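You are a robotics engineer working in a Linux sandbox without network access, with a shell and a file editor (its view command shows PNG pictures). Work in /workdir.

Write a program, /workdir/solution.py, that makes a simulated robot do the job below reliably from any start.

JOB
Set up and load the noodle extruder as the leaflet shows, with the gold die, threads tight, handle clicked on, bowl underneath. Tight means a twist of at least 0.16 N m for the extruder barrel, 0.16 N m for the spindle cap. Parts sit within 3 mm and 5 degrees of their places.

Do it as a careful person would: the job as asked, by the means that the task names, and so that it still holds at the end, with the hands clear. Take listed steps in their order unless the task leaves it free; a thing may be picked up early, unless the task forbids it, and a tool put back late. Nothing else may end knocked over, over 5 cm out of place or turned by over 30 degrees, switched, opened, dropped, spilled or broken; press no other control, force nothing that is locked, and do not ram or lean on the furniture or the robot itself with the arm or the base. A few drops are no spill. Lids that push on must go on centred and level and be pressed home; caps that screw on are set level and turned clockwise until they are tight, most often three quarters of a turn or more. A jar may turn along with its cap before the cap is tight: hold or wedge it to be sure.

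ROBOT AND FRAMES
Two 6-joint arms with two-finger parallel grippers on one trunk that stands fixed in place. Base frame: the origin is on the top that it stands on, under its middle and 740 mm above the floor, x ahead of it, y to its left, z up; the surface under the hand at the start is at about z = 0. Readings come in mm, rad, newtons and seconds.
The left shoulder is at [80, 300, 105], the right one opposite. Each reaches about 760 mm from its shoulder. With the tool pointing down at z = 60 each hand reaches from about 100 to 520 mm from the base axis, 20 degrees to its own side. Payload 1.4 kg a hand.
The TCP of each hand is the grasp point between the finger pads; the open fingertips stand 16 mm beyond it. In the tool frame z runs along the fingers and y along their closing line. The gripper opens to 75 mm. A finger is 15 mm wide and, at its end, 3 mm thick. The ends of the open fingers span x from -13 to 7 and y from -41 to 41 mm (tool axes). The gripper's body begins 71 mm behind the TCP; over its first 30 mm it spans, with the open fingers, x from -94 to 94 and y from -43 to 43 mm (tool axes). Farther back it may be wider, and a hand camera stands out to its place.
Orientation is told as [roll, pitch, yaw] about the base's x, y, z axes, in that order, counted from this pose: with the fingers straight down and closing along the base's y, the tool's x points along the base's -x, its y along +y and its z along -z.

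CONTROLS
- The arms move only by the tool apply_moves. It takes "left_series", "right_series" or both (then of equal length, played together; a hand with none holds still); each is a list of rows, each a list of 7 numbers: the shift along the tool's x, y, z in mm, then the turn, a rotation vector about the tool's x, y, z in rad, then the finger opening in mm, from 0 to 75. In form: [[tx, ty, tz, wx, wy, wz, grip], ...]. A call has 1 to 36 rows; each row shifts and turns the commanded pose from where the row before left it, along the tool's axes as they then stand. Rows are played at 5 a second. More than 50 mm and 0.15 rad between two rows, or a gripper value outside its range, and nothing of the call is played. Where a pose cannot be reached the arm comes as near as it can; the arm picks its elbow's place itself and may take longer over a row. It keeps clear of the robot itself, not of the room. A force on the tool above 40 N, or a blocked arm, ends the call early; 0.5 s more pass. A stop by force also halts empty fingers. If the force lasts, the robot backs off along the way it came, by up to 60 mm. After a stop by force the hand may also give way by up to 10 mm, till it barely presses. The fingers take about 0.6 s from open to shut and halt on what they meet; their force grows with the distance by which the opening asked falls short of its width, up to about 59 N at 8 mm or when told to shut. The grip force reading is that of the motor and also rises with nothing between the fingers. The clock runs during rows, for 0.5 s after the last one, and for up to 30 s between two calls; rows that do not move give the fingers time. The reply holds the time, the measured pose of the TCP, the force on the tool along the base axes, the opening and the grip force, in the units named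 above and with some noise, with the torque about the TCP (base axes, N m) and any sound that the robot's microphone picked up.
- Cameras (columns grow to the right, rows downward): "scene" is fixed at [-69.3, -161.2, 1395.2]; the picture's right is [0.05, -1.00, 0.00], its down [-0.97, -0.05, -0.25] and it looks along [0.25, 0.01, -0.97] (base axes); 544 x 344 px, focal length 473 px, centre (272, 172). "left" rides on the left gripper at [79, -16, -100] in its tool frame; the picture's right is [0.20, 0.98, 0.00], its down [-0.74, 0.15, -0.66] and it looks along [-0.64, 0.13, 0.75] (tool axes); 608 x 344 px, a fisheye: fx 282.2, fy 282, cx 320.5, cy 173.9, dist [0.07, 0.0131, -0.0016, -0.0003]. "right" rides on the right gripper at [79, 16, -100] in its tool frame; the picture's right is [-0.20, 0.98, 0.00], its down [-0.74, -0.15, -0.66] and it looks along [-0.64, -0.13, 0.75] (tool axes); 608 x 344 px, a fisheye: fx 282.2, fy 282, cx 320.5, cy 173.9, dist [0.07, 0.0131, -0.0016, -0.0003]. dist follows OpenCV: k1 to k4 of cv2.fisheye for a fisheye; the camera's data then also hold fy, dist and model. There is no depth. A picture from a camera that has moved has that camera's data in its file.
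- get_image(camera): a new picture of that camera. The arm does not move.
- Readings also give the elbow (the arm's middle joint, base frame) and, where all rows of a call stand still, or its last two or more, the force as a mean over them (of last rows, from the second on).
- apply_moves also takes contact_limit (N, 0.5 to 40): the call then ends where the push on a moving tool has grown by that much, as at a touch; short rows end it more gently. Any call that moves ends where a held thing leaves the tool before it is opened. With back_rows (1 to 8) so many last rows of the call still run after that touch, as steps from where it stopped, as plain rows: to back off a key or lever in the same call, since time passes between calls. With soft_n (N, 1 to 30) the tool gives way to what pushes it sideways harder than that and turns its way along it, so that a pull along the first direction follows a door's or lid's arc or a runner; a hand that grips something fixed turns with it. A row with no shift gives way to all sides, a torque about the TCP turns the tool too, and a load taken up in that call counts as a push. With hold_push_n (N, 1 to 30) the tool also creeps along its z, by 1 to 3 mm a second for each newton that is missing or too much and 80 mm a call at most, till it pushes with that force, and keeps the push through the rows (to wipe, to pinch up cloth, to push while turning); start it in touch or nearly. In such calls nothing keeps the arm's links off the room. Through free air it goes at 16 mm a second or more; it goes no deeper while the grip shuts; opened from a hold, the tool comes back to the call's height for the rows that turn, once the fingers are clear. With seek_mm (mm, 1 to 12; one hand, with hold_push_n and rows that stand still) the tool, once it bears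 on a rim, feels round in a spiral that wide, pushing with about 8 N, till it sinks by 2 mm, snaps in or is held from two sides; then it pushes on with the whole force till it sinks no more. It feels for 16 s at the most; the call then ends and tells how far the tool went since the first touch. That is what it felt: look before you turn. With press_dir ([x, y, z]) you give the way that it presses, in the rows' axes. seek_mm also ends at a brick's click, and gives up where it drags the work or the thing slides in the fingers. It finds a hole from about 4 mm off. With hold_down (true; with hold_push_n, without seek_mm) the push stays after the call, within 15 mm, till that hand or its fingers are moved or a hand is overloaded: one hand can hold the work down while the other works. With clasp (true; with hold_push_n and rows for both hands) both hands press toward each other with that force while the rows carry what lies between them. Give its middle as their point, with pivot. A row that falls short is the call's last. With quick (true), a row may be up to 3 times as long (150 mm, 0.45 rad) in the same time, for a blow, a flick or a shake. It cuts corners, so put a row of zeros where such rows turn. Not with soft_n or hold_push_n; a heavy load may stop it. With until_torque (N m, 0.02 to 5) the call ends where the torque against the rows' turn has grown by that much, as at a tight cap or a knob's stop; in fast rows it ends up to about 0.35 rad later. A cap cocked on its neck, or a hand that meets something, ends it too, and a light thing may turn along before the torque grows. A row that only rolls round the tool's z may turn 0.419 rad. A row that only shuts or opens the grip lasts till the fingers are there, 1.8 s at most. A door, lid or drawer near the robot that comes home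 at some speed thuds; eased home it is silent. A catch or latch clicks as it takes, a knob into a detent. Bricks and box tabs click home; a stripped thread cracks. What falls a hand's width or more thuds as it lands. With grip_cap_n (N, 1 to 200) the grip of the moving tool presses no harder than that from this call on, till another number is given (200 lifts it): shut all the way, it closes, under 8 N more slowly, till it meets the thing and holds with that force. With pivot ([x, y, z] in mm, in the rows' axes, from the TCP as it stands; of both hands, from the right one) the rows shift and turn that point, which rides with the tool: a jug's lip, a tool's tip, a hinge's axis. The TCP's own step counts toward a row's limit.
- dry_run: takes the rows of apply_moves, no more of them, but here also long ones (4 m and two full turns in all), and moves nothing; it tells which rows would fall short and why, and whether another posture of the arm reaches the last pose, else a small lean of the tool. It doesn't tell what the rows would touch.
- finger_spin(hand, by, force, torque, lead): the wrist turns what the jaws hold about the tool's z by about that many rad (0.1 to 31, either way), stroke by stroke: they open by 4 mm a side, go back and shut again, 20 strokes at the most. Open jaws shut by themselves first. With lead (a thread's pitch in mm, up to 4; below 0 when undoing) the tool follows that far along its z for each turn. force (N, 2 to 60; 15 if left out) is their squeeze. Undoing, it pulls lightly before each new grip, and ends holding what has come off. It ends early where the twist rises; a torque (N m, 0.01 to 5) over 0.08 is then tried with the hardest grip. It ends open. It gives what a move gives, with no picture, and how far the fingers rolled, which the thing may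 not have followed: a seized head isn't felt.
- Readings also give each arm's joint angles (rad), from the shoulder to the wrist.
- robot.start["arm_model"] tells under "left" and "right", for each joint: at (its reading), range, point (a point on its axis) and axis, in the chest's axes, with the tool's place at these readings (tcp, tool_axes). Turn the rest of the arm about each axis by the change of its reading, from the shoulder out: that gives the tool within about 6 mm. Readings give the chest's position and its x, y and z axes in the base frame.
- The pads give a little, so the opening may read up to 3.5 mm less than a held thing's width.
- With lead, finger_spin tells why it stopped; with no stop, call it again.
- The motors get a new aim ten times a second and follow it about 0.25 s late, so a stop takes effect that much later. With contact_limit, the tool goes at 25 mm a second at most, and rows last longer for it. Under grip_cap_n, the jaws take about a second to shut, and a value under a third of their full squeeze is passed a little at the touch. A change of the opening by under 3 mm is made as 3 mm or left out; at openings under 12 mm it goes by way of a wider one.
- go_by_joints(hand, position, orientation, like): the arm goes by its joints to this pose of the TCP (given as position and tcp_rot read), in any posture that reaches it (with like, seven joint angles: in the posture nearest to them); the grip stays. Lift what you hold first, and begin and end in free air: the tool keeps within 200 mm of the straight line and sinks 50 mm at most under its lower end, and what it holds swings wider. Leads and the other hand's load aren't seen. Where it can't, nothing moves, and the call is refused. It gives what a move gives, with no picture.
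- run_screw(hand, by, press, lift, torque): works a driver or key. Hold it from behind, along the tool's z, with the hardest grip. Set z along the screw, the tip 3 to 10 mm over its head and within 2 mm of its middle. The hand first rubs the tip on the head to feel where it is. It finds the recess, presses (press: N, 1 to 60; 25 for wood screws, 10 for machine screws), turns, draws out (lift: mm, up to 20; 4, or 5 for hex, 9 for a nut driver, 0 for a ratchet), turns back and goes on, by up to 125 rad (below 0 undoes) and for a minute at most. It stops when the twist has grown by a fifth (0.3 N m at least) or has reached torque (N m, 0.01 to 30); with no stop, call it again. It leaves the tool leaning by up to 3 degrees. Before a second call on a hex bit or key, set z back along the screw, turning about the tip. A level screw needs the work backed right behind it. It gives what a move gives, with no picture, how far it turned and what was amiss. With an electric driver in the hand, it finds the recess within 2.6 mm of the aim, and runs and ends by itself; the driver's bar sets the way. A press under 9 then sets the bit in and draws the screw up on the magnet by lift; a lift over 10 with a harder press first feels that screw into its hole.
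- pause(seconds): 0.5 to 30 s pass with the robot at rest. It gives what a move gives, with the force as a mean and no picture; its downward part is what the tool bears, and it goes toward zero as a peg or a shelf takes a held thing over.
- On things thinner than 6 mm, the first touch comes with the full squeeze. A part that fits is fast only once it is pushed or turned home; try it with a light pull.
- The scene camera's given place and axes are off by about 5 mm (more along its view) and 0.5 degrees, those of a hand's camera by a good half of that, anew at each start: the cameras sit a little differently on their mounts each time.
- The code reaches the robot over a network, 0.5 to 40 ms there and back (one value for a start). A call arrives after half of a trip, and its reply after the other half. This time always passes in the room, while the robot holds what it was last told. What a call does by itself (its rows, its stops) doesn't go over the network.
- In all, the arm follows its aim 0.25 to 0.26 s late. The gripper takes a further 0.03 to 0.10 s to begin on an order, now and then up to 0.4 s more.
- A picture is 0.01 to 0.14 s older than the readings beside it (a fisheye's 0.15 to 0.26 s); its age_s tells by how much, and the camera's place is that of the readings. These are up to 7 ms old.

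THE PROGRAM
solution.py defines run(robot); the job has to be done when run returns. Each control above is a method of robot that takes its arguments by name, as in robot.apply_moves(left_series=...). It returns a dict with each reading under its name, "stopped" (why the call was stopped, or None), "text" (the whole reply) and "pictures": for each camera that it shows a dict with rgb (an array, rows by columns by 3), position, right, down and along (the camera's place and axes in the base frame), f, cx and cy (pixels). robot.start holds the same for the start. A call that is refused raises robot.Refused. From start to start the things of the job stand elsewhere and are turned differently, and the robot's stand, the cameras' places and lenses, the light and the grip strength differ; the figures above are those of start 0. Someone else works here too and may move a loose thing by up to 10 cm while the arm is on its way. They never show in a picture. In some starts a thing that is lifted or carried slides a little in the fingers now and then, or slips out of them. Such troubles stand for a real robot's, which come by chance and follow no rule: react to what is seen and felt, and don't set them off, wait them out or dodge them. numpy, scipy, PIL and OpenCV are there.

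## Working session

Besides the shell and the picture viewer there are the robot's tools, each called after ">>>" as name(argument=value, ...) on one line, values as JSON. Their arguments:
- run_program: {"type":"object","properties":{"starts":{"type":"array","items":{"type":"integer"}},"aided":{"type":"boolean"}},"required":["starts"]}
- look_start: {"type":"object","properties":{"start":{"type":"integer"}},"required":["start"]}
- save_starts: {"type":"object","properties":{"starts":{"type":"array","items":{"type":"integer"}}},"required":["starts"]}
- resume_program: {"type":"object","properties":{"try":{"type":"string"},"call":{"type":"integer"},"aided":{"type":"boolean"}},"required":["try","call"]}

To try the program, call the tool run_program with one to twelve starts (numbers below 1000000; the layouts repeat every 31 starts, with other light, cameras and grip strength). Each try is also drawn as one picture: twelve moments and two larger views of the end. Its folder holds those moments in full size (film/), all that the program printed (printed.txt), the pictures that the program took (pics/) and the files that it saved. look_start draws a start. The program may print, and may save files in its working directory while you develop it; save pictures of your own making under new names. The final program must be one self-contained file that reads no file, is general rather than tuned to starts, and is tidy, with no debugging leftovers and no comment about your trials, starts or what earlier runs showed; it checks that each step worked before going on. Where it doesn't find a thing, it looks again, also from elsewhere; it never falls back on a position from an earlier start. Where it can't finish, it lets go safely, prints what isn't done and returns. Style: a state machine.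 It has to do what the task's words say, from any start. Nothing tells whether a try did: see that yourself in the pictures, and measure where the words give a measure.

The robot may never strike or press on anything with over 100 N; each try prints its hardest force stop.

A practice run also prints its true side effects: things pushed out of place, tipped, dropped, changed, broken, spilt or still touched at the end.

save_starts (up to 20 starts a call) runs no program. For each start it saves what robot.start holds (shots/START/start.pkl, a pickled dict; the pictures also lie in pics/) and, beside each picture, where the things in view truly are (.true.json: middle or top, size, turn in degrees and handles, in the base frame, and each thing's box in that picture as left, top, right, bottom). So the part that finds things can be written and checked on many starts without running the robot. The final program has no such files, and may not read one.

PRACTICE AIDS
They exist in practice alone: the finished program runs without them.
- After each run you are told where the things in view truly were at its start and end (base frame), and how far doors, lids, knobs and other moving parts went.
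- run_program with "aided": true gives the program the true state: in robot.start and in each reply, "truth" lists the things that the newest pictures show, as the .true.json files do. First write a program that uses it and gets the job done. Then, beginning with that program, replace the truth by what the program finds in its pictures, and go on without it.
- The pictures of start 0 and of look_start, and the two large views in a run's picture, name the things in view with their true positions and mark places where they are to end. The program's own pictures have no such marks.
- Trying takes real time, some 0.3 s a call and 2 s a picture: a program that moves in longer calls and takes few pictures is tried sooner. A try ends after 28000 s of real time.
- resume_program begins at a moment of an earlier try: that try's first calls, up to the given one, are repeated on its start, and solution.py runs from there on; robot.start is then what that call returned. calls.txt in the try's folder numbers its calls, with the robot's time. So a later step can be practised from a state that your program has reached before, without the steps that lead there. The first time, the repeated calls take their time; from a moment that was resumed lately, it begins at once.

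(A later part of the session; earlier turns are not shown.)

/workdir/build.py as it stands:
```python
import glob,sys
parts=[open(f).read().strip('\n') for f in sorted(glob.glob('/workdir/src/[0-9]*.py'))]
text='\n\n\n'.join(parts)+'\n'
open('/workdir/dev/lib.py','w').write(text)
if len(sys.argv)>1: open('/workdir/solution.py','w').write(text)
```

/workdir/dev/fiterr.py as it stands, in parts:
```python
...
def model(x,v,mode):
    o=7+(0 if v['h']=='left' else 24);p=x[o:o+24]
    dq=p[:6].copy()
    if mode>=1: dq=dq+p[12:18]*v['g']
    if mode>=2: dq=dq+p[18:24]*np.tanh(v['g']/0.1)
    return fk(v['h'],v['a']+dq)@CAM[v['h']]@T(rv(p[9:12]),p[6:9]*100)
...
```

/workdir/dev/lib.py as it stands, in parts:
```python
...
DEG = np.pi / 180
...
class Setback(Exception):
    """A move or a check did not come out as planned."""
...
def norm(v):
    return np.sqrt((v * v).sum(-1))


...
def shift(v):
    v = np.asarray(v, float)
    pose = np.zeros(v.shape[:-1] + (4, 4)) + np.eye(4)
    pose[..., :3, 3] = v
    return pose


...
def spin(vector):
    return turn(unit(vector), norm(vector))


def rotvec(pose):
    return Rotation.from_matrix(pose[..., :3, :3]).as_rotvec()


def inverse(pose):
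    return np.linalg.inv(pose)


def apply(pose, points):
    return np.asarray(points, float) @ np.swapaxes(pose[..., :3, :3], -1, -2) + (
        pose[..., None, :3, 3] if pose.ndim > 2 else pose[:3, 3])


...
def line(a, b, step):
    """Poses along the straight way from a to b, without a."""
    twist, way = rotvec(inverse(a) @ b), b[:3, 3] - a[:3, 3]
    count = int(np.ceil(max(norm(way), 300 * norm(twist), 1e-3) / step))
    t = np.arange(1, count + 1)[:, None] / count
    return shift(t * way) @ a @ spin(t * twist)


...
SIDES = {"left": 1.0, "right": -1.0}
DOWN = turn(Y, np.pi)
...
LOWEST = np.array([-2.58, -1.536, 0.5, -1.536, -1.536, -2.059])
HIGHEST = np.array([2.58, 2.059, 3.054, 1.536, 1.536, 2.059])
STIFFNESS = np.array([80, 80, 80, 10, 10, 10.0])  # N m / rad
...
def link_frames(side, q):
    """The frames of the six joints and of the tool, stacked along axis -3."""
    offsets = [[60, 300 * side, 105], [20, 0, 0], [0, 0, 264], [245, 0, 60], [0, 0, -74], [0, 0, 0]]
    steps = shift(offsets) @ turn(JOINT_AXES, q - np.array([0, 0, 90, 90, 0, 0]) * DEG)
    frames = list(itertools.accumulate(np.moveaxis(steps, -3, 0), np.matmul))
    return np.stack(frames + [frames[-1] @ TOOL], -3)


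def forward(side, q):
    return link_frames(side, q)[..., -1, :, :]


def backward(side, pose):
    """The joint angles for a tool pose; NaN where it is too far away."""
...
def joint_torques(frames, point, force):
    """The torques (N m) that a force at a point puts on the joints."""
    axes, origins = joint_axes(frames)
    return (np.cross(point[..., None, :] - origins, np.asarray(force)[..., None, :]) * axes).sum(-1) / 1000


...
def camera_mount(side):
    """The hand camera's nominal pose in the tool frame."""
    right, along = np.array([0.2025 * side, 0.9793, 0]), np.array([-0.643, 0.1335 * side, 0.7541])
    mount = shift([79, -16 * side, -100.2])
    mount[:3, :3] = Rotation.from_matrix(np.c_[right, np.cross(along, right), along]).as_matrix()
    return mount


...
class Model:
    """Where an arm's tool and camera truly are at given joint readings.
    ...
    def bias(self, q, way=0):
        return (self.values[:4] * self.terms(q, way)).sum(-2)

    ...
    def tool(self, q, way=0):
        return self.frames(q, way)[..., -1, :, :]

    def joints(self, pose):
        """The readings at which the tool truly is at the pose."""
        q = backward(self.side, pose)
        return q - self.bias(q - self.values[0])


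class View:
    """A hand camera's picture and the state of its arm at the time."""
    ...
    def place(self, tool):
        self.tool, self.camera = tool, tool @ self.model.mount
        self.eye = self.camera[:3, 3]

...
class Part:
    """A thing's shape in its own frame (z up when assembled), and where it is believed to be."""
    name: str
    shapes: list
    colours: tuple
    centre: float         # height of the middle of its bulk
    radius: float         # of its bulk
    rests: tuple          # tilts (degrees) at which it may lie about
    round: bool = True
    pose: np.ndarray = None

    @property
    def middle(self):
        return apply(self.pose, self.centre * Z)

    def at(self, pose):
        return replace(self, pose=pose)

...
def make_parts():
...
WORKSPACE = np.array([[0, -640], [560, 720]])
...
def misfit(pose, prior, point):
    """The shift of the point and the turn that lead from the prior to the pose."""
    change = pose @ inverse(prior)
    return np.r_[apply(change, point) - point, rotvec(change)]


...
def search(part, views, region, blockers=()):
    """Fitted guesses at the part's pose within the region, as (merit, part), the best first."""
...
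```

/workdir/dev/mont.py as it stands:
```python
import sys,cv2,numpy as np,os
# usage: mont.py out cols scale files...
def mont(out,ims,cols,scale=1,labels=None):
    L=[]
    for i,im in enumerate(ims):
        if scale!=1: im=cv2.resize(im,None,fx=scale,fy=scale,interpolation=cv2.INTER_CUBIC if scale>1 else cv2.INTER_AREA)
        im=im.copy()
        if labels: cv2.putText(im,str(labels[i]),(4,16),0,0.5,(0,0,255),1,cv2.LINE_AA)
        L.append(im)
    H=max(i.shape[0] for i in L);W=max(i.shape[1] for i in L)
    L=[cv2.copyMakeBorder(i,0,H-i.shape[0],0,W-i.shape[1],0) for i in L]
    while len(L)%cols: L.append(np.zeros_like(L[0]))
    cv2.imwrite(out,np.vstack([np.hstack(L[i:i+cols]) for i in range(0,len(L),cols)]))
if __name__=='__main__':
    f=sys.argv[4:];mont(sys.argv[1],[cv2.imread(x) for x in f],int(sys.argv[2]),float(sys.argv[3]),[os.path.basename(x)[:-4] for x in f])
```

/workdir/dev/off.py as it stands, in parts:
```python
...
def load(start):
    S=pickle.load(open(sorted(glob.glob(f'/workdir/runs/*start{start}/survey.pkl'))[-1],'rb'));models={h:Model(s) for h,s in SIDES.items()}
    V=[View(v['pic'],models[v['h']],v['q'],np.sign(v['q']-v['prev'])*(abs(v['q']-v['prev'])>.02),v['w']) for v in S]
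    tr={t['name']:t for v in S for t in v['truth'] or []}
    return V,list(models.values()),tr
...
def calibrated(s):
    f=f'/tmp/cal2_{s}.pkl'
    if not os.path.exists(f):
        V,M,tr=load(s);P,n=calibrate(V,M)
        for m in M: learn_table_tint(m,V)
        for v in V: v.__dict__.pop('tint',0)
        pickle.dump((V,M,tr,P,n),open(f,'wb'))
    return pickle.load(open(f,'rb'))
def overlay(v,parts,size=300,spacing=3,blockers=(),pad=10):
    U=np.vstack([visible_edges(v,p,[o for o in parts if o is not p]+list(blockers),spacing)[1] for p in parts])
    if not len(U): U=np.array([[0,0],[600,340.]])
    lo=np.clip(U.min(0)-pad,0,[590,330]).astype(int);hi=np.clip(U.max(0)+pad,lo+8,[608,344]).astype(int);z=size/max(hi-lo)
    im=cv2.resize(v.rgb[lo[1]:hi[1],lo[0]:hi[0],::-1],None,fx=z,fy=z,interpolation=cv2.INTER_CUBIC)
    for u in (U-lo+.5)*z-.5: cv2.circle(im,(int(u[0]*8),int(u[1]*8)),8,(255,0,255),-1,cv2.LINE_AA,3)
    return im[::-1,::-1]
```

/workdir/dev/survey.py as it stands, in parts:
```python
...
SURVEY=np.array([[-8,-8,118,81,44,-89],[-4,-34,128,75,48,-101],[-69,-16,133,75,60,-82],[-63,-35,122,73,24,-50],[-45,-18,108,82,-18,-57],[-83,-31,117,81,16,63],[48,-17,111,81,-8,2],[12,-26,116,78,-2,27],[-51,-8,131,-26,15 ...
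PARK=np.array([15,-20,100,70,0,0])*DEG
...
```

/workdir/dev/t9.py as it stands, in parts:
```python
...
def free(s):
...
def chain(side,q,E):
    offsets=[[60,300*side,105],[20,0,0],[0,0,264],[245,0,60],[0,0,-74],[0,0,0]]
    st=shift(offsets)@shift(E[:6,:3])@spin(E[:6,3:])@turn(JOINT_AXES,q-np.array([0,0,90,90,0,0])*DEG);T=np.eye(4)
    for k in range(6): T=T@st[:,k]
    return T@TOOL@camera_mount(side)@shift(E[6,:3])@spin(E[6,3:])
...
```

```bash
cd /workdir; cat > dev/t10.py <<'E'
exec(open('/workdir/dev/t9.py').read().split("for s,side in")[0])
for s,side in (('38',-1),('42',1)):
    o=[x for x in free(s) if x[0]==side and x[4]>40];q=np.array([x[1] for x in o]);way=np.array([x[2] for x in o]);C=np.array([x[3] for x in o]);m=Model(side);b=m.bias(q,way)-m.values[0]
    sd=np.zeros((7,6));sd[0]=[20,20,20,.05,.05,.05];sd[6]=[4,4,4,.005,.005,.005]
    def res(x):
        E=x[:42].reshape(7,6)*sd;T=chain(side,q+b+x[42:]*.1,E)
        return np.r_[((T[:,:3,3]-C[:,:3,3])/.7).ravel(),(rotvec(T@inverse(C))/.003).ravel(),x]
    x=least_squares(res,np.zeros(48),loss='cauchy').x;T=chain(side,q+b+x[42:]*.1,x[:42].reshape(7,6)*sd);print(x[42:]*.1/DEG)
    D=inverse(T@inverse(camera_mount(side)))@C@inverse(camera_mount(side))
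    for i in range(len(q)): print(np.degrees(q[i]).round(),o[i][4],'world',(C[i,:3,3]-T[i,:3,3]).round(1),(rotvec(C[i]@inverse(T[i]))/DEG).round(1),'tool',D[i,:3,3].round(1),(rotvec(D[i])/DEG).round(1))
E
python3 dev/t10.py
```

```text
[ 3.06  0.3   0.24 -5.87  0.18  0.97]
[ 0. 26. 72. 83.  0. -0.] 94 world [-1.2  0.3  0.4] [-0.1  0.2  0. ] tool [ 1.4  0.4 -0.3] [ 0.   0.2 -0. ]
[  8.  -8. 118.  80. -44.  89.] 97 world [ 0.9 -0.3 -2.5] [ 0.1 -0.2 -0.3] tool [-1.3 -1.5  2.1] [-0.  -0.1  0.4]
[  4. -34. 128.  74. -48. 101.] 148 world [-0.2 -0.  -1.1] [ 0.1 -0.4 -0.3] tool [-0.6 -0.4  0.7] [0.1 0.  0.5]
[ 69. -16. 133.  74. -60.  83.] 258 world [-0.   7.   0.6] [-3.1 -0.   1.5] tool [ 0.5 -1.8 -0.9] [-0.2  1.1 -3.2]
[ 63. -35. 123.  73. -24.  51.] 320 world [0.2 0.2 0.1] [ 0.  -0.2  0.3] tool [-0.4 -0.3 -0.1] [ 0.2 -0.1 -0.3]
[ 45. -19. 109.  82.  18.  57.] 242 world [ 0.3  0.2 -0.1] [0.2 0.2 0.1] tool [-0.4 -0.1 -0.1] [-0.1 -0.2  0. ]
[ 83. -31. 117.  80. -16. -63.] 109 world [-1.8 -0.   1.7] [-0.   0.4  0. ] tool [ 1.5  1.  -1.5] [-0.1  0.3  0.1]
[-47. -17. 112.  81.   8.  -4.] 129 world [3.6 9.4 3. ] [ 1.1 -0.1  0.5] tool [ 4.9 11.4 -1.2] [-0.9  0.8 -0.2]
[-12. -26. 116.  78.   2. -27.] 154 world [ 0.7 -0.2 -1.4] [-0.1 -0.  -0. ] tool [-0.4 -0.2  1.4] [ 0.1 -0.1 -0. ]
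[ 51.  -8. 131. -25. -15. -64.] 342 world [ 0.  -0.3  0.3] [-0.2 -0.   0.1] tool [-0.3  0.3 -0.1] [ 0.1  0.1 -0.2]
[  9. -21. 136.  18.  57. -99.] 346 world [-0.1 -0.1 -0.4] [ 0.1 -0.2 -0. ] tool [-0.1  0.1  0.2] [-0.2  0.1 -0.1]
[ -8. -30. 134.  56.  58. -85.] 283 world [ 1.2  0.1 -0.8] [-0.1 -0.1 -0.1] tool [-1.2  0.9  0.7] [-0.1 -0.1 -0. ]
[-61. -33. 137.  65.  53. -90.] 183 world [ 1.3 -3.5  1.5] [ 1.6  0.1 -1.5] tool [ 1.1  1.7 -0.3] [-0.5  0.3  2.2]
[ 35.  17.  60.  78.  19. -89.] 296 world [-1.5 -0.8 -1.5] [0.  0.  0.2] tool [ 0.5 -2.2  0.7] [ 0.1  0.1 -0.1]
[ 58.  -3.  95.  71. -21. -70.] 243 world [-0.5  0.1 -1.1] [-0.2 -0.  -0.1] tool [ 0.8 -0.6  0.6] [ 0.2 -0.1 -0. ]
[-44.  -6.  98.  79.  39.  43.] 301 world [-1.1  0.3  0.3] [ 0.   0.3 -0.3] tool [ 1.2 -0.1 -0.4] [0.2 0.2 0.4]
[-81. -28. 120.  78.  19.  69.] 207 world [-0.6  1.5 -0.1] [ 0.1  0.2 -0.4] tool [ 1.2  0.7 -0. ] [0.1 0.3 0.4]
[-34. -34. 116.  69.  14.  26.] 296 world [ 0.3 -0.3  0.4] [-0.4 -0.   0.1] tool [-0.6 -0.4 -0.2] [ 0.3 -0.  -0.3]
[-0.54  0.83 -0.15 -4.58  0.94  6.78]
[-0. 25. 73. 82. -0.  0.] 102 world [-0.9 -0.7 -0.3] [-0.1 -0.1 -0. ] tool [ 0.8 -0.8  0.2] [ 0.1 -0.1  0. ]
[  -4.  -34.  128.   75.   48. -101.] 63 world [-0.2  0.1  1. ] [ 0.1 -0.4  0. ] tool [ 1.2  1.  -0.5] [-0.3  0.2 -0.3]
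[-69. -15. 133.  74.  60. -82.] 319 world [ 2.  -5.6  1.6] [ 2.6  0.6 -1.5] tool [ 0.8  2.1 -0.5] [-0.1  0.6  3. ]
[-63. -35. 122.  73.  24. -50.] 388 world [0.4 0.1 0.1] [-0.3 -0.4  0. ] tool [-0.   1.3 -0.2] [-0.5 -0.1 -0.1]
[-45. -19. 109.  82. -18. -57.] 211 world [ 0.1 -0.4  0. ] [-0.1  0.1  0. ] tool [-0.6  0.1 -0. ] [ 0.1 -0.1 -0. ]
[-83. -31. 117.  81.  16.  63.] 125 world [-0.5  0.4  1.4] [-0.5  0.2 -0.1] tool [ 0.2 -0.7 -1.3] [ 0.5  0.1 -0.1]
[ 47. -17. 111.  81.  -8.   3.] 86 world [ 8.3 -6.7  0.5] [-1.2 -0.  -1. ] tool [  2.7 -13.    2.7] [0.8 1.1 0.7]
[ 13. -26. 116.  78.  -3.  26.] 177 world [ 0.6 -0.3  0.7] [ 0.3 -0.  -0. ] tool [-0.7 -0.6 -0.8] [-0.2 -0.2  0.1]
[-51.  -8. 131. -26.  15.  64.] 315 world [0.1 2.5 0.3] [0.1 0.1 0.1] tool [-2.2  0.9 -1.5] [-0.2 -0.1 -0. ]
[ -9. -21. 137.  17. -57.  99.] 380 world [-0.7  0.1 -0.4] [ 0.  -0.2 -0.2] tool [0.1 0.4 0. ] [-0.   0.1  0.3]
[  7. -30. 134.  55. -57.  86.] 394 world [ 0.1  0.5 -1.2] [0.1 0.  0.1] tool [-1.4  0.3  0. ] [ 0.  -0.1 -0. ]
[ 62. -32. 137.  66. -53.  89.] 84 world [-0.1  0.5 -0.3] [-0.6 -0.2  0.4] tool [0.3 0.5 0.5] [ 0.   0.4 -0.7]
[-35.  17.  60.  78. -19.  89.] 208 world [-0.4 -0.3 -0.4] [ 0.  -0.  -0.2] tool [0.4 0.3 0.5] [-0.   0.1  0.1]
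[-58.  -3.  95.  72.  21.  70.] 256 world [ 0.2  0.3 -0.5] [-0.  -0.2  0.1] tool [-0.4  0.3  0.2] [ 0.1 -0.2 -0.1]
[ 44.  -7.  99.  78. -39. -43.] 325 world [0.  0.1 0.4] [-0.1  0.4  0.1] tool [0.4 0.3 0.1] [-0.   0.3 -0.2]
[ 81. -28. 121.  78. -19. -69.] 156 world [-1.4 -0.9 -1. ] [-0.2 -0.   0.1] tool [ 2.  -0.5  0.4] [ 0.2  0.  -0.2]
[ 35. -34. 115.  69. -14. -26.] 312 world [ 0.9 -0.1 -0.1] [ 0.2  0.2 -0.1] tool [-0.5 -0.4  0.7] [-0.1  0.2  0.2]
```

```bash
cd /workdir; cat > dev/t10.py <<'E'
exec(open('/workdir/dev/t9.py').read().split("for s,side in")[0])
for s,side in (('38',-1),):
    o=[x for x in free(s) if x[0]==side and x[4]>40];q=np.array([x[1] for x in o]);way=np.array([x[2] for x in o]);C=np.array([x[3] for x in o]);m=Model(side);b=m.bias(q,way)-m.values[0]
    sd=np.zeros((7,6));sd[0]=[20,20,20,.05,.05,.05];sd[6]=[4,4,4,.005,.005,.005]
    def res(x):
        E=x[:42].reshape(7,6)*sd;T=chain(side,q+b+x[42:]*.1,E)
        return np.r_[((T[:,:3,3]-C[:,:3,3])/.7).ravel(),(rotvec(T@inverse(C))/.003).ravel(),x]
    x=least_squares(res,np.zeros(48),loss='cauchy').x;E=x[:42].reshape(7,6)*sd;print(x[42:]*.1/DEG,E[0],E[6])
    mount=camera_mount(side)@shift(E[6,:3])@spin(E[6,3:]);foot=shift([60,300*side,105]);B=foot@shift(E[0,:3])@spin(E[0,3:])@inverse(foot)
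    T=inverse(B)@C@inverse(mount);N=forward(side,q)
    for i in range(len(q)): print(np.degrees(q[i]).round(),(N[i,:3,3]-[60,300*side,0]).round(),'dq',((backward(side,T[i])-q[i])/DEG).round(1),'dp %.1f'%norm(T[i,:3,3]-N[i,:3,3]),'dr %.1f'%(norm(rotvec(T[i]@inverse(N[i])))/DEG))
E
python3 dev/t10.py
```

```text
[ 3.06  0.3   0.24 -5.87  0.18  0.97] [-1.65 -0.99  3.3   0.    0.    0.01] [ 1.93 -0.2   3.64 -0.01 -0.   -0.  ]
[ 0. 26. 72. 83.  0. -0.] [339.   3. 127.] dq [ 3.1  0.2  0.5 -5.9  0.1  0.9] dp 30.7 dr 6.6
[  8.  -8. 118.  80. -44.  89.] [ 222. -119.  178.] dq [ 2.8  0.6  0.4 -6.7  0.5  0.7] dp 29.5 dr 6.2
[  4. -34. 128.  74. -48. 101.] [ 171. -141.  218.] dq [ 3.2  0.2  0.4 -6.   0.4  0.4] dp 26.3 dr 6.2
[ 69. -16. 133.  74. -60.  83.] [214.  93. 185.] dq [ 3.4  0.7  0.4 -5.5 -0.6  2.9] dp 25.5 dr 5.3
[ 63. -35. 123.  73. -24.  51.] [158.  92. 182.] dq [ 3.4 -0.1  0.3 -5.8  0.3  1.2] dp 28.6 dr 6.7
[ 45. -19. 109.  82.  18.  57.] [124. 146. 170.] dq [ 3.   0.2  0.1 -5.6  0.2  1.1] dp 26.2 dr 6.9
[ 83. -31. 117.  80. -16. -63.] [ 27. 161. 166.] dq [ 3.4  0.2 -0.1 -5.3  0.6  0.5] dp 26.0 dr 6.5
[-47. -17. 112.  81.   8.  -4.] [ 132. -104.  156.] dq [ 5.7 -0.2  0.1 -5.   0.4 -1.3] dp 26.8 dr 6.7
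[-12. -26. 116.  78.   2. -27.] [162.  -8. 159.] dq [ 3.   0.2  0.5 -6.  -0.1  1. ] dp 23.8 dr 6.7
[ 51.  -8. 131. -25. -15. -64.] [293. 356. 238.] dq [ 2.9  0.2  0.1 -5.1  0.3  1.2] dp 30.5 dr 5.7
[  9. -21. 136.  18.  57. -99.] [241. 204. 215.] dq [ 3.2  0.2  0.5 -6.1 -0.   0.9] dp 16.7 dr 7.1
[ -8. -30. 134.  56.  58. -85.] [201. 138. 216.] dq [ 3.2  0.3  0.3 -6.2 -0.2  0.7] dp 10.8 dr 7.1
[-61. -33. 137.  65.  53. -90.] [213. -60. 187.] dq [ 3.2 -0.5  0.6 -6.3  0.2 -1.8] dp 10.9 dr 5.2
[ 35.  17.  60.  78.  19. -89.] [283. 317. 274.] dq [ 3.  -0.1  1.3 -6.1  0.   1.1] dp 25.8 dr 6.6
[ 58.  -3.  95.  71. -21. -70.] [181. 253. 180.] dq [ 3.1  0.3  0.4 -5.6  0.2  0.7] dp 29.0 dr 6.0
[-44.  -6.  98.  79.  39.  43.] [ 230. -110.  194.] dq [ 3.1  0.2  0.3 -5.6 -0.3  0.7] dp 21.4 dr 6.6
[-81. -28. 120.  78.  19.  69.] [  41. -165.  145.] dq [ 3.1 -0.1  0.4 -5.7 -0.2  0.6] dp 24.0 dr 6.6
[-34. -34. 116.  69.  14.  26.] [169. -88. 189.] dq [ 3.3  0.   0.2 -5.7 -0.4  1.1] dp 24.7 dr 7.0
```

```bash
cd /workdir; cat > dev/t11.py <<'E'
from off import *
V,M,tr,P,n=calibrated(38);F=pickle.load(open('/tmp/free38.pkl','rb'))
for v,f in zip(V,F): v.place(f[3]@inverse(v.model.mount))
parts=make_parts();got=[]
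for k in('bowl','handle','piston','dough'): got.append(search(parts[k],V,WORKSPACE)[0][1])
out=[]
for i in (21,25,30):
    v=V[i];out.append(overlay(v,got,608,pad=600));v.place(v.model.tool(v.q,v.way));out.append(overlay(v,got,608,pad=600))
mont('view/a.png',out,2)
S=pickle.load(open('runs/028_start38/survey.pkl','rb'))
for i in range(18,36):
    s=S[i];C=np.eye(4);p=s['pic'];C[:3,:3]=np.c_[p['right'],p['down'],p['along']];C[:3,3]=p['position'];D=inverse(forward(-1,s['q'])@camera_mount(-1))@C;print(i,D[:3,3].round(1),(rotvec(D)/DEG).round(1),p.get('age_s'))
E
python3 dev/t11.py
```

```text
18 [-0.   0.6  0. ] [-0.   0.1  0.1] 0.216
19 [ 0.  -0.9  0. ] [-0.1  0.2  0. ] 0.24
20 [ 0.  -0.8 -0.1] [-0.1  0.   0.1] 0.225
21 [ 0.7 -0.5  0.2] [-0.   0.1 -0.1] 0.24
22 [-0.2 -0.3 -0.3] [-0.1 -0.1  0.2] 0.229
23 [ 0.2  0.2 -0.6] [-0.  -0.   0.1] 0.221
24 [-0.5  0.6  0.2] [0.  0.1 0.1] 0.232
25 [-0.   1.   0.6] [ 0.  -0.1  0.1] 0.221
26 [-0.   0.7  0.6] [ 0.2 -0.   0. ] 0.239
27 [0.7 1.  1. ] [-0.  -0.1  0.1] 0.227
28 [ 0.9  0.6 -0.6] [0.1 0.  0. ] 0.214
29 [ 1.3  1.  -0.1] [-0.  -0.1  0.2] 0.232
30 [ 1.4 -0.3  0.3] [ 0.  -0.1  0. ] 0.233
31 [0.6 0.9 0.7] [ 0.1 -0.1  0. ] 0.209
32 [-0.4  0.6  0.9] [ 0.1 -0.   0. ] 0.234
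33 [-0.   0.5  0.3] [ 0.1 -0.   0.2] 0.233
34 [-0.1  0.6  0.7] [ 0.1 -0.1  0. ] 0.239
35 [-0.1  0.7  0.5] [ 0.1 -0.   0.2] 0.223
```

View /workdir/view/a.png

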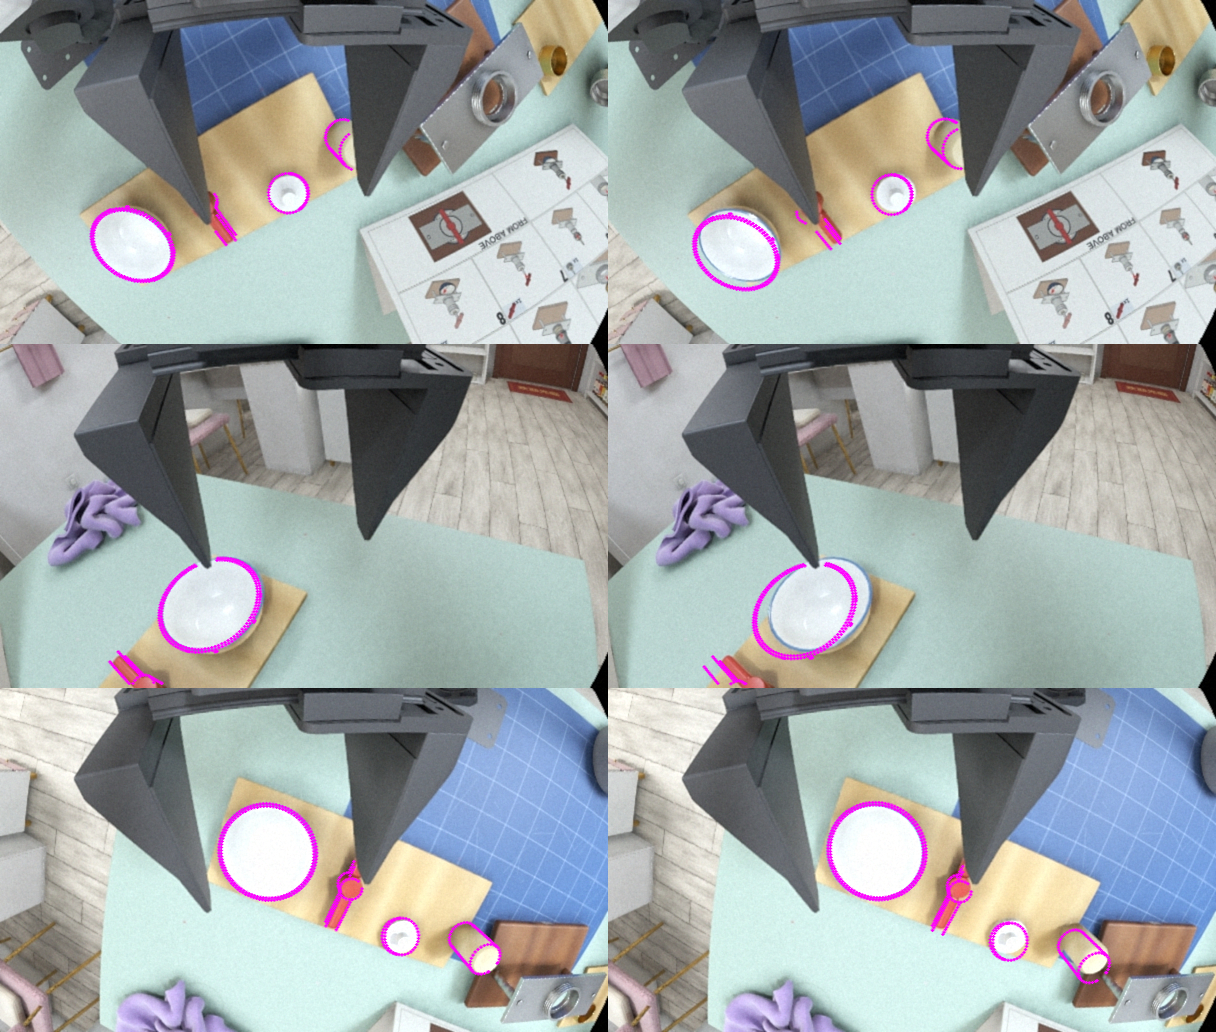

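```bash
cd /workdir; head -5 runs/028_start38/calls.txt; python3 - <<'E'
import sys;sys.path.insert(0,'dev')
from off import *
from survey import SURVEY
import re
for s in range(37,43):
    S=pickle.load(open(f'runs/028_start{s}/survey.pkl','rb'))
    t=np.array([float(re.findall(r'\d+\.\d+',l)[0]) for l in open(f'runs/028_start{s}/calls.txt') if re.findall(r'\d+\.\d+',l)])
    d=np.diff(np.r_[0,t]);print(s,d[d>.6].round(1))
    for o,side in ((0,1),(18,-1)):
        print('   ',*[((S[o+i]['q']*[side,1,1,1,side,side]-SURVEY[i-1])/DEG).round(1) for i in (3,7,12)],S[o+3]['pic']['age_s'])
E
```

```text
1 3.6 s apply_moves
2 3.6 s get_image
3 4.8 s apply_moves
4 4.8 s get_image
5 7.2 s apply_moves
37 [3.5 1.2 2.3 2.7 2.  3.1 2.7 1.3 3.1 3.2 1.3 2.5 3.6 2.1 2.7 1.7 1.6 1.1 3.5 1.1 2.4 2.7 1.9 3.2 2.7 1.3 3.1 3.2 1.3 2.3 3.5 2.2 2.7 1.8 1.5 1.1]
    [-0.1 -0.1 -0.   0.5 -0.4  0.6] [-0.1 -0.3  0.4 -0.3  0.2  0. ] [ 0.1 -0.2 -0.1  0.2 -0.1 -0.6] 0.153
    [ 0.1 -0.2 -0.2  0.4 -0.7  0.4] [ 0.3 -0.4  0.4  0.   0.1 -0.4] [ 0.   0.1 -0.4  0.5 -0.2 -1.1] 0.21
38 [3.6 1.2 2.4 2.7 1.9 3.1 2.7 1.3 3.1 3.1 1.3 2.3 3.5 2.2 2.8 1.8 1.6 1.2 3.5 1.1 2.3 2.7 2.  3.2 2.8 1.4 3.2 3.2 1.4 2.4 3.6 2.2 2.8 1.8 1.6 1.2]
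    [ 0.2 -0.2 -1.7  1.  -0.7 -0.3] [ 0.2 -0.2  0.5 -0.2  0.5 -0.2] [ 0.6  1.1 -0.4  0.5 -0.3 -2.2] 0.215
    [ 0.3  0.1 -0.  -0.8  0.  -1.5] [-1.4 -0.5  0.9 -0.3  0.4  1.9] [ 0.4  0.1  0.1  0.2 -0.5  0.3] 0.24
39 [3.5 1.1 2.4 2.7 2.  3.2 2.7 1.4 3.1 3.2 1.3 2.3 3.6 2.1 2.8 1.8 1.5 1.2 3.5 1.2 2.3 2.8 1.9 3.2 2.7 1.3 3.2 3.1 1.3 2.4 3.5 2.2 2.7 1.7 1.5 1.1]
    [ 0.4  0.4 -0.9  0.5 -0.3 -0.2] [-0.4  0.5 -0.5  0.1  0.6  0.4] [-0.1  0.3 -0.1 -0.4 -0.2 -0.4] 0.187
    [ 0.2  0.1 -0.4  0.2 -0.2  0. ] [-0.2 -0.1  0.4 -0.5  0.5  0.3] [ 0.7  0.3 -0.2  1.  -0.4 -1.8] 0.22
40 [3.5 1.1 2.4 2.7 1.9 3.2 2.8 1.3 3.2 3.2 1.4 2.3 3.6 2.1 2.7 1.8 1.5 1.1 3.6 1.1 2.4 2.8 1.9 3.1 2.7 1.3 3.2 3.2 1.3 2.3 3.6 2.1 2.7 1.8 1.5 1.1]
    [ 0.4 -0.3  0.6  0.  -0.3  0. ] [-0.3  0.1 -0.4  0.3  0.2  0.1] [-0.8 -0.1 -0.2 -1.  -0.2  0.7] 0.205
    [-0.5  0.7 -1.   1.2 -0.6  1.1] [-0.5 -0.6  0.2  0.1  0.4  0.4] [ 0.2 -0.2 -0.   0.3 -0.3 -1.1] 0.195
41 [3.5 1.1 2.4 2.7 2.  3.1 2.8 1.3 3.2 3.1 1.3 2.4 3.5 2.2 2.7 1.8 1.5 1.1 3.5 1.2 2.3 2.8 2.  3.1 2.8 1.3 3.2 3.1 1.4 2.5 3.5 2.2 2.7 1.7 1.5 1.1]
    [-0.2 -0.2  0.6 -0.1 -0.5  0.4] [ 0.4 -0.6  0.5  0.1  0.3 -0.2] [-0.6  0.2 -0.5 -0.4 -0.1  0.5] 0.189
    [ 0.4  0.  -0.1 -0.1 -0.4 -0.1] [-0.1 -0.2  0.2  0.   0.5  0.4] [ 0.3  0.5  0.1 -0.  -0.5 -1.3] 0.25
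42 [3.5 1.3 2.3 2.7 1.9 3.2 2.7 1.3 3.2 3.2 1.3 2.3 3.5 2.1 2.7 1.7 1.6 1.2 3.5 1.1 2.4 2.7 1.9 3.1 2.7 1.4 3.1 3.1 1.4 2.3 3.5 2.2 2.7 1.7 1.5 1.2]
    [-0.3  0.6 -0.  -0.5 -0.1  0.4] [-1.  -0.1  0.5 -0.3  0.2  1.4] [ 0.7  0.6 -0.4  0.6 -0.5 -0.7] 0.224
    [ 0.3 -0.5 -0.1 -0.3 -0.3 -0.9] [-0.1 -0.  -0.5  0.4  0.7  0.6] [-0.6 -0.4 -0.1 -0.  -0.1  0.4] 0.225
```

```bash
cd /workdir; cat dev/pl.py | head -70; cat dev/choose.py | head -30; python3 - <<'E'
import pickle
st,log=pickle.load(open('/workdir/runs/024_start0/log.pkl','rb'))
for t,r,_ in log:
    if 'heard' in r['text']: print({k:v for k,v in r.items() if k not in('pictures','truth')});break
import glob
seen=set()
for f in sorted(glob.glob('/workdir/runs/0[012]*start0/log.pkl')):
    try: st,log=pickle.load(open(f,'rb'))
    except Exception: continue
    for t,r,*_ in log:
        if r.get('stopped') and r['stopped'][:25] not in seen: seen.add(r['stopped'][:25]);print(f[14:17],r['stopped'])
        for l in r['text'].split('\n'):
            if not l.startswith(('time','left_','right_','chest')) and l[:14] not in seen: seen.add(l[:14]);print('   ',f[14:17],l[:250])
E
```

```text
from ex import *
def hull(h,o):
    P=[]
    for s in (-1,1):
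        for x,dy,z,r in [(4,1.5,14,2),(-5,1.5,14,2),(2,3,0,4),(-14,3,0,4),(0,6,-17,7),(-28,5,-17,6),(-4,11,-38,11),(-30,11,-40,11),(-55,11,-46,11),(-85,12,-55,13),(-5,12,-54,13)]: P.append((x,s*(o/2+dy),z,r))
        P+=[(x,s*30,-74,15) for x in (-82,-44,-6)]
    P+=[(x,0,-74,15) for x in (-82,-44,-6)]+[(-44,0,z,31) for z in (-105,-135,-165,-190)]+[(88,-18*SIDE[h],-110,22),(45,-9*SIDE[h],-120,14),(10,0,-122,14)]
    return np.array(P,float)
def sdbox(P,M,lo,hi):
    q=np.abs(tf(inv(M),P)-(np.add(lo,hi))/2)-np.subtract(hi,lo)/2;return np.linalg.norm(np.maximum(q,0),axis=1)+np.minimum(q.max(1),0)
def sdcyl(P,M,r,z0,z1):
    p=tf(inv(M),P);q=np.c_[np.hypot(p[:,0],p[:,1])-r,np.abs(p[:,2]-(z0+z1)/2)-(z1-z0)/2];return np.linalg.norm(np.maximum(q,0),axis=1)+np.minimum(q.max(1),0)
ST=T(rz(np.radians(-90.8)),[305,-34.1,0])
def clear(h,M,o,extra=()):
    H=hull(h,o);P=tf(M,H[:,:3]);d=[P[:,2],sdbox(P,ST,[-90,-75,0],[90,65,15]),sdbox(P,ST,[-80,-34,15],[80,34,82]),sdbox(P,T(rz(np.radians(-95)),[309,247,0]),[-165,-65,0],[165,65,8]),sdbox(P,T(rz(np.radians(-90)),[300,-345,0]),[-165,-65,0],[165,65,8])]+[sdcyl(P,*x) for x in extra]
    return (np.min(d,0)-H[:,3]).min()
def axpose(c,ax,h):
    z=np.array(ax,float);z/=np.linalg.norm(z);y=np.cross([0,0,1.],z);y/=np.linalg.norm(y);return T(np.c_[np.cross(y,z),y,z],np.array(c)-z*h/2)
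def grasp(hh,th,ph,flip,gz=4): return tr(0,0,hh)@lean(ph,th,[0,0,0],flip)@tr(0,0,-gz)
BAR=axpose([355,121,36],[-.08,1,-.09],78);CAP=axpose([241,127,24],[.96,.08,-.26],92)
if 0:
  for name,M,hh,zg,ex in (('bar',BAR,55,81.4+8,[(CAP,29,0,27),(CAP,5,0,92),(tr(439,204,0),22,0,0)]),('cap',CAP,14,155,[])):
    print(name)
    for th in (30,45,60,70,80):
      for flip in (0,1):
        g=lambda ph:M@grasp(hh,th,ph,flip)
        pk=[(ph,round(clear('left',g(ph),75,ex))) for ph in range(-60,61,10) if marg('left',g(ph))>.05 and clear('left',g(ph),75,ex)>2]
        pl=''.join('#' if marg('left',P)>.05 and clear('left',P,70)>4 else '.' for az in range(-180,180,10) for P in [tr(305,-34.1,zg)@grasp(hh,th,az,flip)])
        print(th,flip,pl,pk)
def seg(P,a,b):
    t=np.clip((P-a)@(b-a)/((b-a)@(b-a)),0,1);return np.linalg.norm(P-a-t[:,None]*(b-a),axis=1)
def selfc(h,M):
    a=ik(h,M);_,J=fk(h,a,True);H=hull(h,75);P=tf(M,H[:,:3]);b=np.array([60,300*SIDE[h],0.])
    return (np.min([seg(P,b,b+[0,0,60])-70,seg(P,J[0]-rz(a[0])@[0,25,0],J[0]+rz(a[0])@[0,25,0])-48,seg(P,J[0],J[1])-45],0)-H[:,3]).min()
def best(h,f,angles,o=75,extra=()):
    def sc(a):
        Ms=f(a);m=min(marg(h,M) for M in Ms)
        return -99 if m<.03 else min(m*100,*[selfc(h,M) for M in Ms],*[clear(h,M,o,extra) for M in Ms])+m
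    a=max(angles,key=sc);print('best',a,sc(a));return a
def about(c,R,d=(0,0,0)): c=np.array(c,float);return T(R,c-R@c+d)
def funnel(C,c,u,alpha=10,off=4,pull=6,up=4,R=27,deep=3,end=12):
    """C: command with the part level and centred, its mouth `up` above the rim at c"""
    u=np.array(u,float);ax=np.cross([0,0,1.],u);z=np.array([0,0,1.]);c=np.array(c,float)+z*up;rad=np.radians
    D=lambda a,x,h:about(c,rv(ax*rad(a)),u*x+z*(h-up))@C
    keys=[D(alpha,off,up+R*np.sin(rad(alpha))),D(alpha,off,-deep),D(alpha,-pull,-deep),D(-1,-pull,-deep-5),D(0,0,-end)]
    out=[];M=C
    for K in keys: out.append(line(M,K,2.0,.03));M=K
    return out
def quiet(e,name,h):
    import io,contextlib
    with contextlib.redirect_stdout(io.StringIO()): t=truth(e,name,h)
    return t['centre'],t['tilt']
KP=np.array([80,80,80,10,10,10.])
def jac(h,a,pt=None):
    M=fk(h,a);J=[];p=np.zeros(3) if pt is None else pt
    for i in range(6):
        d=np.zeros(6);d[i]=1e-5;N=fk(h,a+d);J.append(np.r_[(tf(N,p)-tf(M,p))/1e3,lg(N[:3,:3]@M[:3,:3].T)]/1e-5)
    return np.array(J).T
def pushed(h,N,F,pt):
    a=ik(h,N);return fk(h,a+jac(h,a,pt)[:3].T@np.array(F,float)/KP)
import sys;sys.path.insert(0,'/workdir/dev')
from lib import *
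import pickle,mot
np.set_printoptions(precision=2,suppress=True,linewidth=200)
pic=pickle.load(open('/workdir/shots/0/start.pkl','rb'))['pictures']['left']
def safe(q,extra=0):
    F=link_frames(1,q);B=hand_balls(1,75);P=apply(F[...,6,:,:],B[:,:3]);r=B[:,3];o=F[...,:3,3]
    d=[P[...,2]-115,(385+.36*P[...,2]-P[...,0])*.94,P[...,1]+90,segment_distance(P,np.array([60,300,0.]),np.array([60,300,60.]))-85,segment_distance(P,o[...,1,None,:],o[...,2,None,:])-65,
       segment_distance(P,np.array([0,0,0.]),np.array([-60,0,900.]))-100,P[...,0]+60,760-P[...,1]]
    return (np.min(d,0)-r).min(-1)-extra
rng=np.random.default_rng(int(sys.argv[1]));N=90000
q=rng.uniform([-1.5,-.7,.9,-.5,-1.1,-1.95],[1.5,1.1,2.6,1.46,1.1,1.95],(N,6));q=q[safe(q)>5];C=forward(1,q)@camera_mount(1)
k=(C[:,2,3]<420)&(C[:,2,2]<.35);q=q[k];C=C[k];print(len(q))
G=np.array([(x,y,20) for x in range(0,541,30) for y in range(-150,661,30) if np.hypot(x-60,y-300)>110 and np.hypot(x,y)>90],float)
wt=np.where(G[:,1]<-30,.4,1)*np.where((G[:,0]<40)|(G[:,0]>490)|(G[:,1]>620),.4,1)
sol=hand_solids(75,4);m=camera_mount(1);u,v=np.meshgrid(np.arange(608),np.arange(344));d=mot.unproj(pic,np.c_[u.ravel(),v.ravel()])
mask=~np.any([s.hides(m[:3,3],apply(m,d*500)) for s in sol],0).reshape(344,608)&(d[:,2].reshape(344,608)>.55);mask=cv2.erode(mask.astype(np.uint8),np.ones((21,21)),borderValue=0)>0
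cov=[];I=[];rich=[];LF=np.array([(470+.36*z,y,z) for y in (-160,-80,0,80,160) for z in (20,90,160,230)],float)
sig=np.r_[[1.5*DEG]*6,[3]*3,[.4*DEG]*3,np.array([1e-3,.1,.1,.3,.3,.3])*DEG,[.2*DEG]*3,[1e2]*3,[1]*3]
for qq,c in zip(q,C):
    uv=mot.proj(pic,c,G).round().astype(int);ok=(uv[:,0]>=0)&(uv[:,0]<608)&(uv[:,1]>=0)&(uv[:,1]<344);ok[ok]=mask[uv[ok,1],uv[ok,0]]
    uv=mot.proj(pic,c,LF).round().astype(int);o2=(uv[:,0]>=0)&(uv[:,0]<608)&(uv[:,1]>=0)&(uv[:,1]<344);o2[o2]=mask[uv[o2,1],uv[o2,0]]
    rich.append(np.clip((o2*(unit(c[:3,3]-LF)@[-.94,0,.34]>.55)).mean()*2,.1,1))
    w=c[:3,3]-G;D=norm(w);cov.append(ok*(w[:,2]/D>.45)*np.clip((560-D)/200,0,1))
def rows(qq):
    F=link_frames(1,qq);ax,o=joint_axes(F);c=F[6]@m;S=np.vstack([np.cross(ax,c[:3,3]-o).T,ax.T]);g=gravity_torques(F);R=c[:3,:3];Zr=np.zeros((3,3))
    return np.hstack([S,np.block([[R,Zr],[Zr,R]]),S*(g-[0,6,5.5,0,0,0]),(S*np.tanh(g/.08))[:,3:],np.block([[np.eye(3),-skew(c[:3,3])],[Zr,np.eye(3)]])])*sig
A=np.array([rows(x) for x in q])*np.array([1,1,1,400,400,400])[:,None]/.8;cov=np.array(cov);A*=np.array(rich)[:,None,None]
# poses at which the calibration is used
use=rng.uniform([-1.4,-.5,.9,-.6,-1,-1.9],[.8,1.3,2.6,1.5,1,1.9],(20000,6));M=forward(1,use);k=(M[:,2,3]<260)&(M[:,2,3]>15)&(M[:,0,3]>180)&(M[:,0,3]<420)&(M[:,2,2]<-.2)&(M[:,2,0]<.1)
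    004 left joints allow a turn about the tool's z of: [2.094, -2.094]
    004 taken
    004 right joints allow a turn about the tool's z of: [1.92, -2.269]
    007 left hand out of reach, approached as far as the arm can: row 1 (row 1: the arm would meet the other arm; short by 7.0 mm and 0.0 rad)
    008 the left tool went since the first touch: [-0.1, 0.0, 0.1]
009 stopped in row 6 (left hand): the force on the tool changed by as much as was asked; the commanded pose now lies on the row's line, as far along as the tool got
    009 stopped in row 6 (left hand): the force on the tool changed by as much as was asked; the commanded pose now lies on the row's line, as far along as the tool got
    015 right hand out of reach, approached as far as the arm can: row 2 (row 2: the arm would meet the robot's body; short by 8.0 mm and 0.0 rad)
    025 heard: snap
```

```bash
cd /workdir; cat > src/60_arm.py <<'E'
# ------------------------------------------------------------ driving an arm

OPEN = 75.0


class Arm:
    """Moves one arm to true poses, and keeps its readings and what it holds."""

    def __init__(self, robot, name):
        self.robot, self.name, self.side = robot, name, SIDES[name]
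        self.model = Model(self.side)
        self.mirror = np.array([self.side, 1, 1, 1, self.side, self.side])
        self.opening, self.load, self.hold = OPEN, None, None
        self.q, self.way, self.sounds = np.zeros(6), np.zeros(6), ""
        self.read(robot.start)
        self.aim = self.goal = self.lead = None

    def read(self, reply):
        raw = reply[f"{self.name}_joint angles"]
        q = self.mirror * [-raw[0], raw[1], raw[3], raw[4], raw[5] - np.pi / 2, raw[6]]
        self.way, self.q = np.where(np.abs(q - self.q) > 0.006, np.sign(q - self.q), self.way), q
        self.width = reply[f"{self.name}_grip_width"]
        self.force, self.torque = np.array(reply[f"{self.name}_force"]), np.array(reply[f"{self.name}_torque"])
        self.sounds += reply["text"].partition("heard")[2].partition("\n")[0]

    @property
    def tool(self):
        return self.model.tool(self.q, self.way)

    @property
    def carried(self):
        return self.load.at(self.tool @ self.hold)

    def take_over(self):
        """Makes the commanded pose known again, by commanding the present one."""
        self.aim = np.clip(self.q + self.give(self.q), LOWEST + 0.02, HIGHEST - 0.02)
        pose = forward(self.side, self.aim)
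        self.read(self.robot.go_by_joints(hand=self.name, position=pose[:3, 3].tolist(),
                                          orientation=Rotation.from_matrix((pose @ DOWN)[:3, :3]).as_euler("xyz").tolist()))
        self.goal, self.lead = self.tool, np.zeros(6)

    def give(self, q, push=(0, 0, 0)):
        """How far the soft joints must be led to bear the load and to push with it."""
        frames = link_frames(self.side, q)
        if self.load is None:
            return joint_torques(frames, frames[..., 6, :3, 3], push) / STIFFNESS
        centre = (frames[..., 6, :, :] @ self.hold @ [0, 0, self.load.centre, 1])[..., :3]
        return joint_torques(frames, centre, 9.81 * self.load.mass * Z + push) / STIFFNESS

    def play(self, aims, **options):
        """Plays one row for each set of joint angles; raises Setback where the arm does not follow."""
        if not np.isfinite(aims).all():
            raise Setback("a pose is out of reach")
        aims = np.clip(aims, LOWEST + 0.01, HIGHEST - 0.01)
        poses = [forward(self.side, self.aim)]
        for pose in forward(self.side, aims):
            poses.extend(line(poses[-1], pose, 44))
        steps = inverse(np.array(poses[:-1])) @ poses[1:]
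        rows = np.c_[steps[:, :3, 3], rotvec(steps), np.full(len(steps), self.opening)].round(6)
        for first in range(0, len(rows), 36):
            reply = self.robot.apply_moves(**{f"{self.name}_series": rows[first:first + 36].tolist()}, **options)
            self.read(reply)
            if reply["stopped"] or "out of reach" in reply["text"]:
                self.take_over()
                raise Setback(reply["stopped"] or f"the {self.name} arm fell short")
        self.aim = aims[-1]

    def rest(self, rows=3, **options):
        self.play(np.tile(self.aim, (rows, 1)), **options)

    def travel(self, corners):
        """Goes through the corners along straight lines in joint space, gently at each."""
        path, pace = [], 30 if self.load is None else 22
        for a, b in zip([self.aim - self.give(self.aim)] + list(corners), corners):
            t = np.linspace(0, np.pi, int(1.57 * joint_distance(a, b) / pace) + 3)[1:, None]
            path.extend(a + (b - a) * (1 - np.cos(t)) / 2)
        path = np.array(path + [path[-1]] * 2)
        self.play(path + self.give(path))
        self.goal, self.lead = self.model.tool(path[-1]), np.zeros(6)

    def follow(self, poses, push=(0, 0, 0), still=1):
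        """Plays one row for each true pose."""
        path = self.model.joints(np.array(list(poses) + [poses[-1]] * still))
        self.play(path + self.give(path, np.array(push)) + self.lead)
        self.goal = poses[-1]

    def glide(self, pose, step=10, push=(0, 0, 0)):
        self.follow(line(self.goal, pose, step), push)

    def correct(self, pose, gain=0.7):
        """Leads the joints further by a share of what they lack to the pose."""
        lack = self.model.joints(pose) - self.model.joints(self.tool)
        self.lead = np.clip(self.lead + gain * np.nan_to_num(lack), -0.06, 0.06)

    def settle(self, pose, tolerance=1.2, point=(0, 0, 0), step=10):
        """Glides to the pose and works off the joints' sag and friction at a point of the tool."""
        self.glide(pose, step)
        for _ in range(9):
            off = misfit(self.tool, pose, apply(pose, point))
            if norm(off[:3] * [1, 1, 0.6]) < tolerance and norm(off[3:]) < 1.2 * DEG * tolerance ** 0.5:
                return
            self.correct(pose)
            self.follow([pose])
        if norm(off[:3]) > 5:
            raise Setback(f"the {self.name} hand is held back")

    def open(self, opening=OPEN):
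        self.opening = float(opening)
        self.rest(3)

    def shut(self, force):
        self.opening = 0.0
        self.rest(1, grip_cap_n=force)
        for _ in range(4):
            before = self.width
            self.rest(2)
            if before - self.width < 0.6:
                break

    def look(self):
        self.rest(2)
        picture = self.robot.get_image(camera=self.name)["pictures"][self.name]
        return View(picture, self.model, self.q, self.way, self.width)
E
cat >> src/30_kinematics.py <<'E'


def joint_distance(a, b):
    """Roughly how far the hand moves between two sets of joint angles."""
    return norm((a - b) * [400, 350, 350, 260, 230, 220])
E
python3 - <<'E'
s=open('/workdir/src/50_parts.py').read()
s=s.replace("    round: bool = True\n","    mass: float = 0.0     # kg\n    round: bool = True\n")
open('/workdir/src/50_parts.py','w').write(s)
E
python3 build.py; cat > dev/survey2.py <<'E'
import sys;sys.path.insert(0,'/workdir/dev')
from lib import *
import pickle
from survey import SURVEY,PARK
class Spy:
    def __init__(s,r): s.r=r;s.start=r.start;s.last=None
    def get_image(s,**k): s.pic=s.r.get_image(**k);return s.pic
    def apply_moves(s,**k): s.last=s.r.apply_moves(**k);return s.last
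    def go_by_joints(s,**k): return s.r.go_by_joints(**k)
def run(robot):
    sys.stdout=open('out.txt','w');out=[];robot=Spy(robot)
    for h in SIDES:
        a=Arm(robot,h);out.append(dict(h=h,q=a.q,way=np.zeros(6),pic=robot.start['pictures'][h],w=75.,truth=robot.start.get('truth'),read=(robot.start[h+'_position'],robot.start[h+'_tcp_rot'])))
        a.take_over()
        for g in SURVEY*a.mirror:
            a.travel([g]);q0=a.q;v=a.look();r=robot.last;print(h,((q0-g)/DEG).round(2),((a.q-q0)/DEG).round(2))
            out.append(dict(h=h,q=a.q,way=a.way,pic=robot.pic['pictures'][h],w=a.width,truth=robot.pic.get('truth'),read=(r[h+'_position'],r[h+'_tcp_rot'])))
        a.travel([PARK*a.mirror])
    pickle.dump(out,open('survey.pkl','wb'))
E
cp dev/survey2.py solution.py; sed -i "s/np.sign(v\['q'\]-v\['prev'\])\*(abs(v\['q'\]-v\['prev'\])>.02)/v['way'] if 'way' in v else np.sign(v['q']-v['prev'])*(abs(v['q']-v['prev'])>.02)/" dev/off.py; grep -c "'way' in v" dev/off.py
```

```text
1
```

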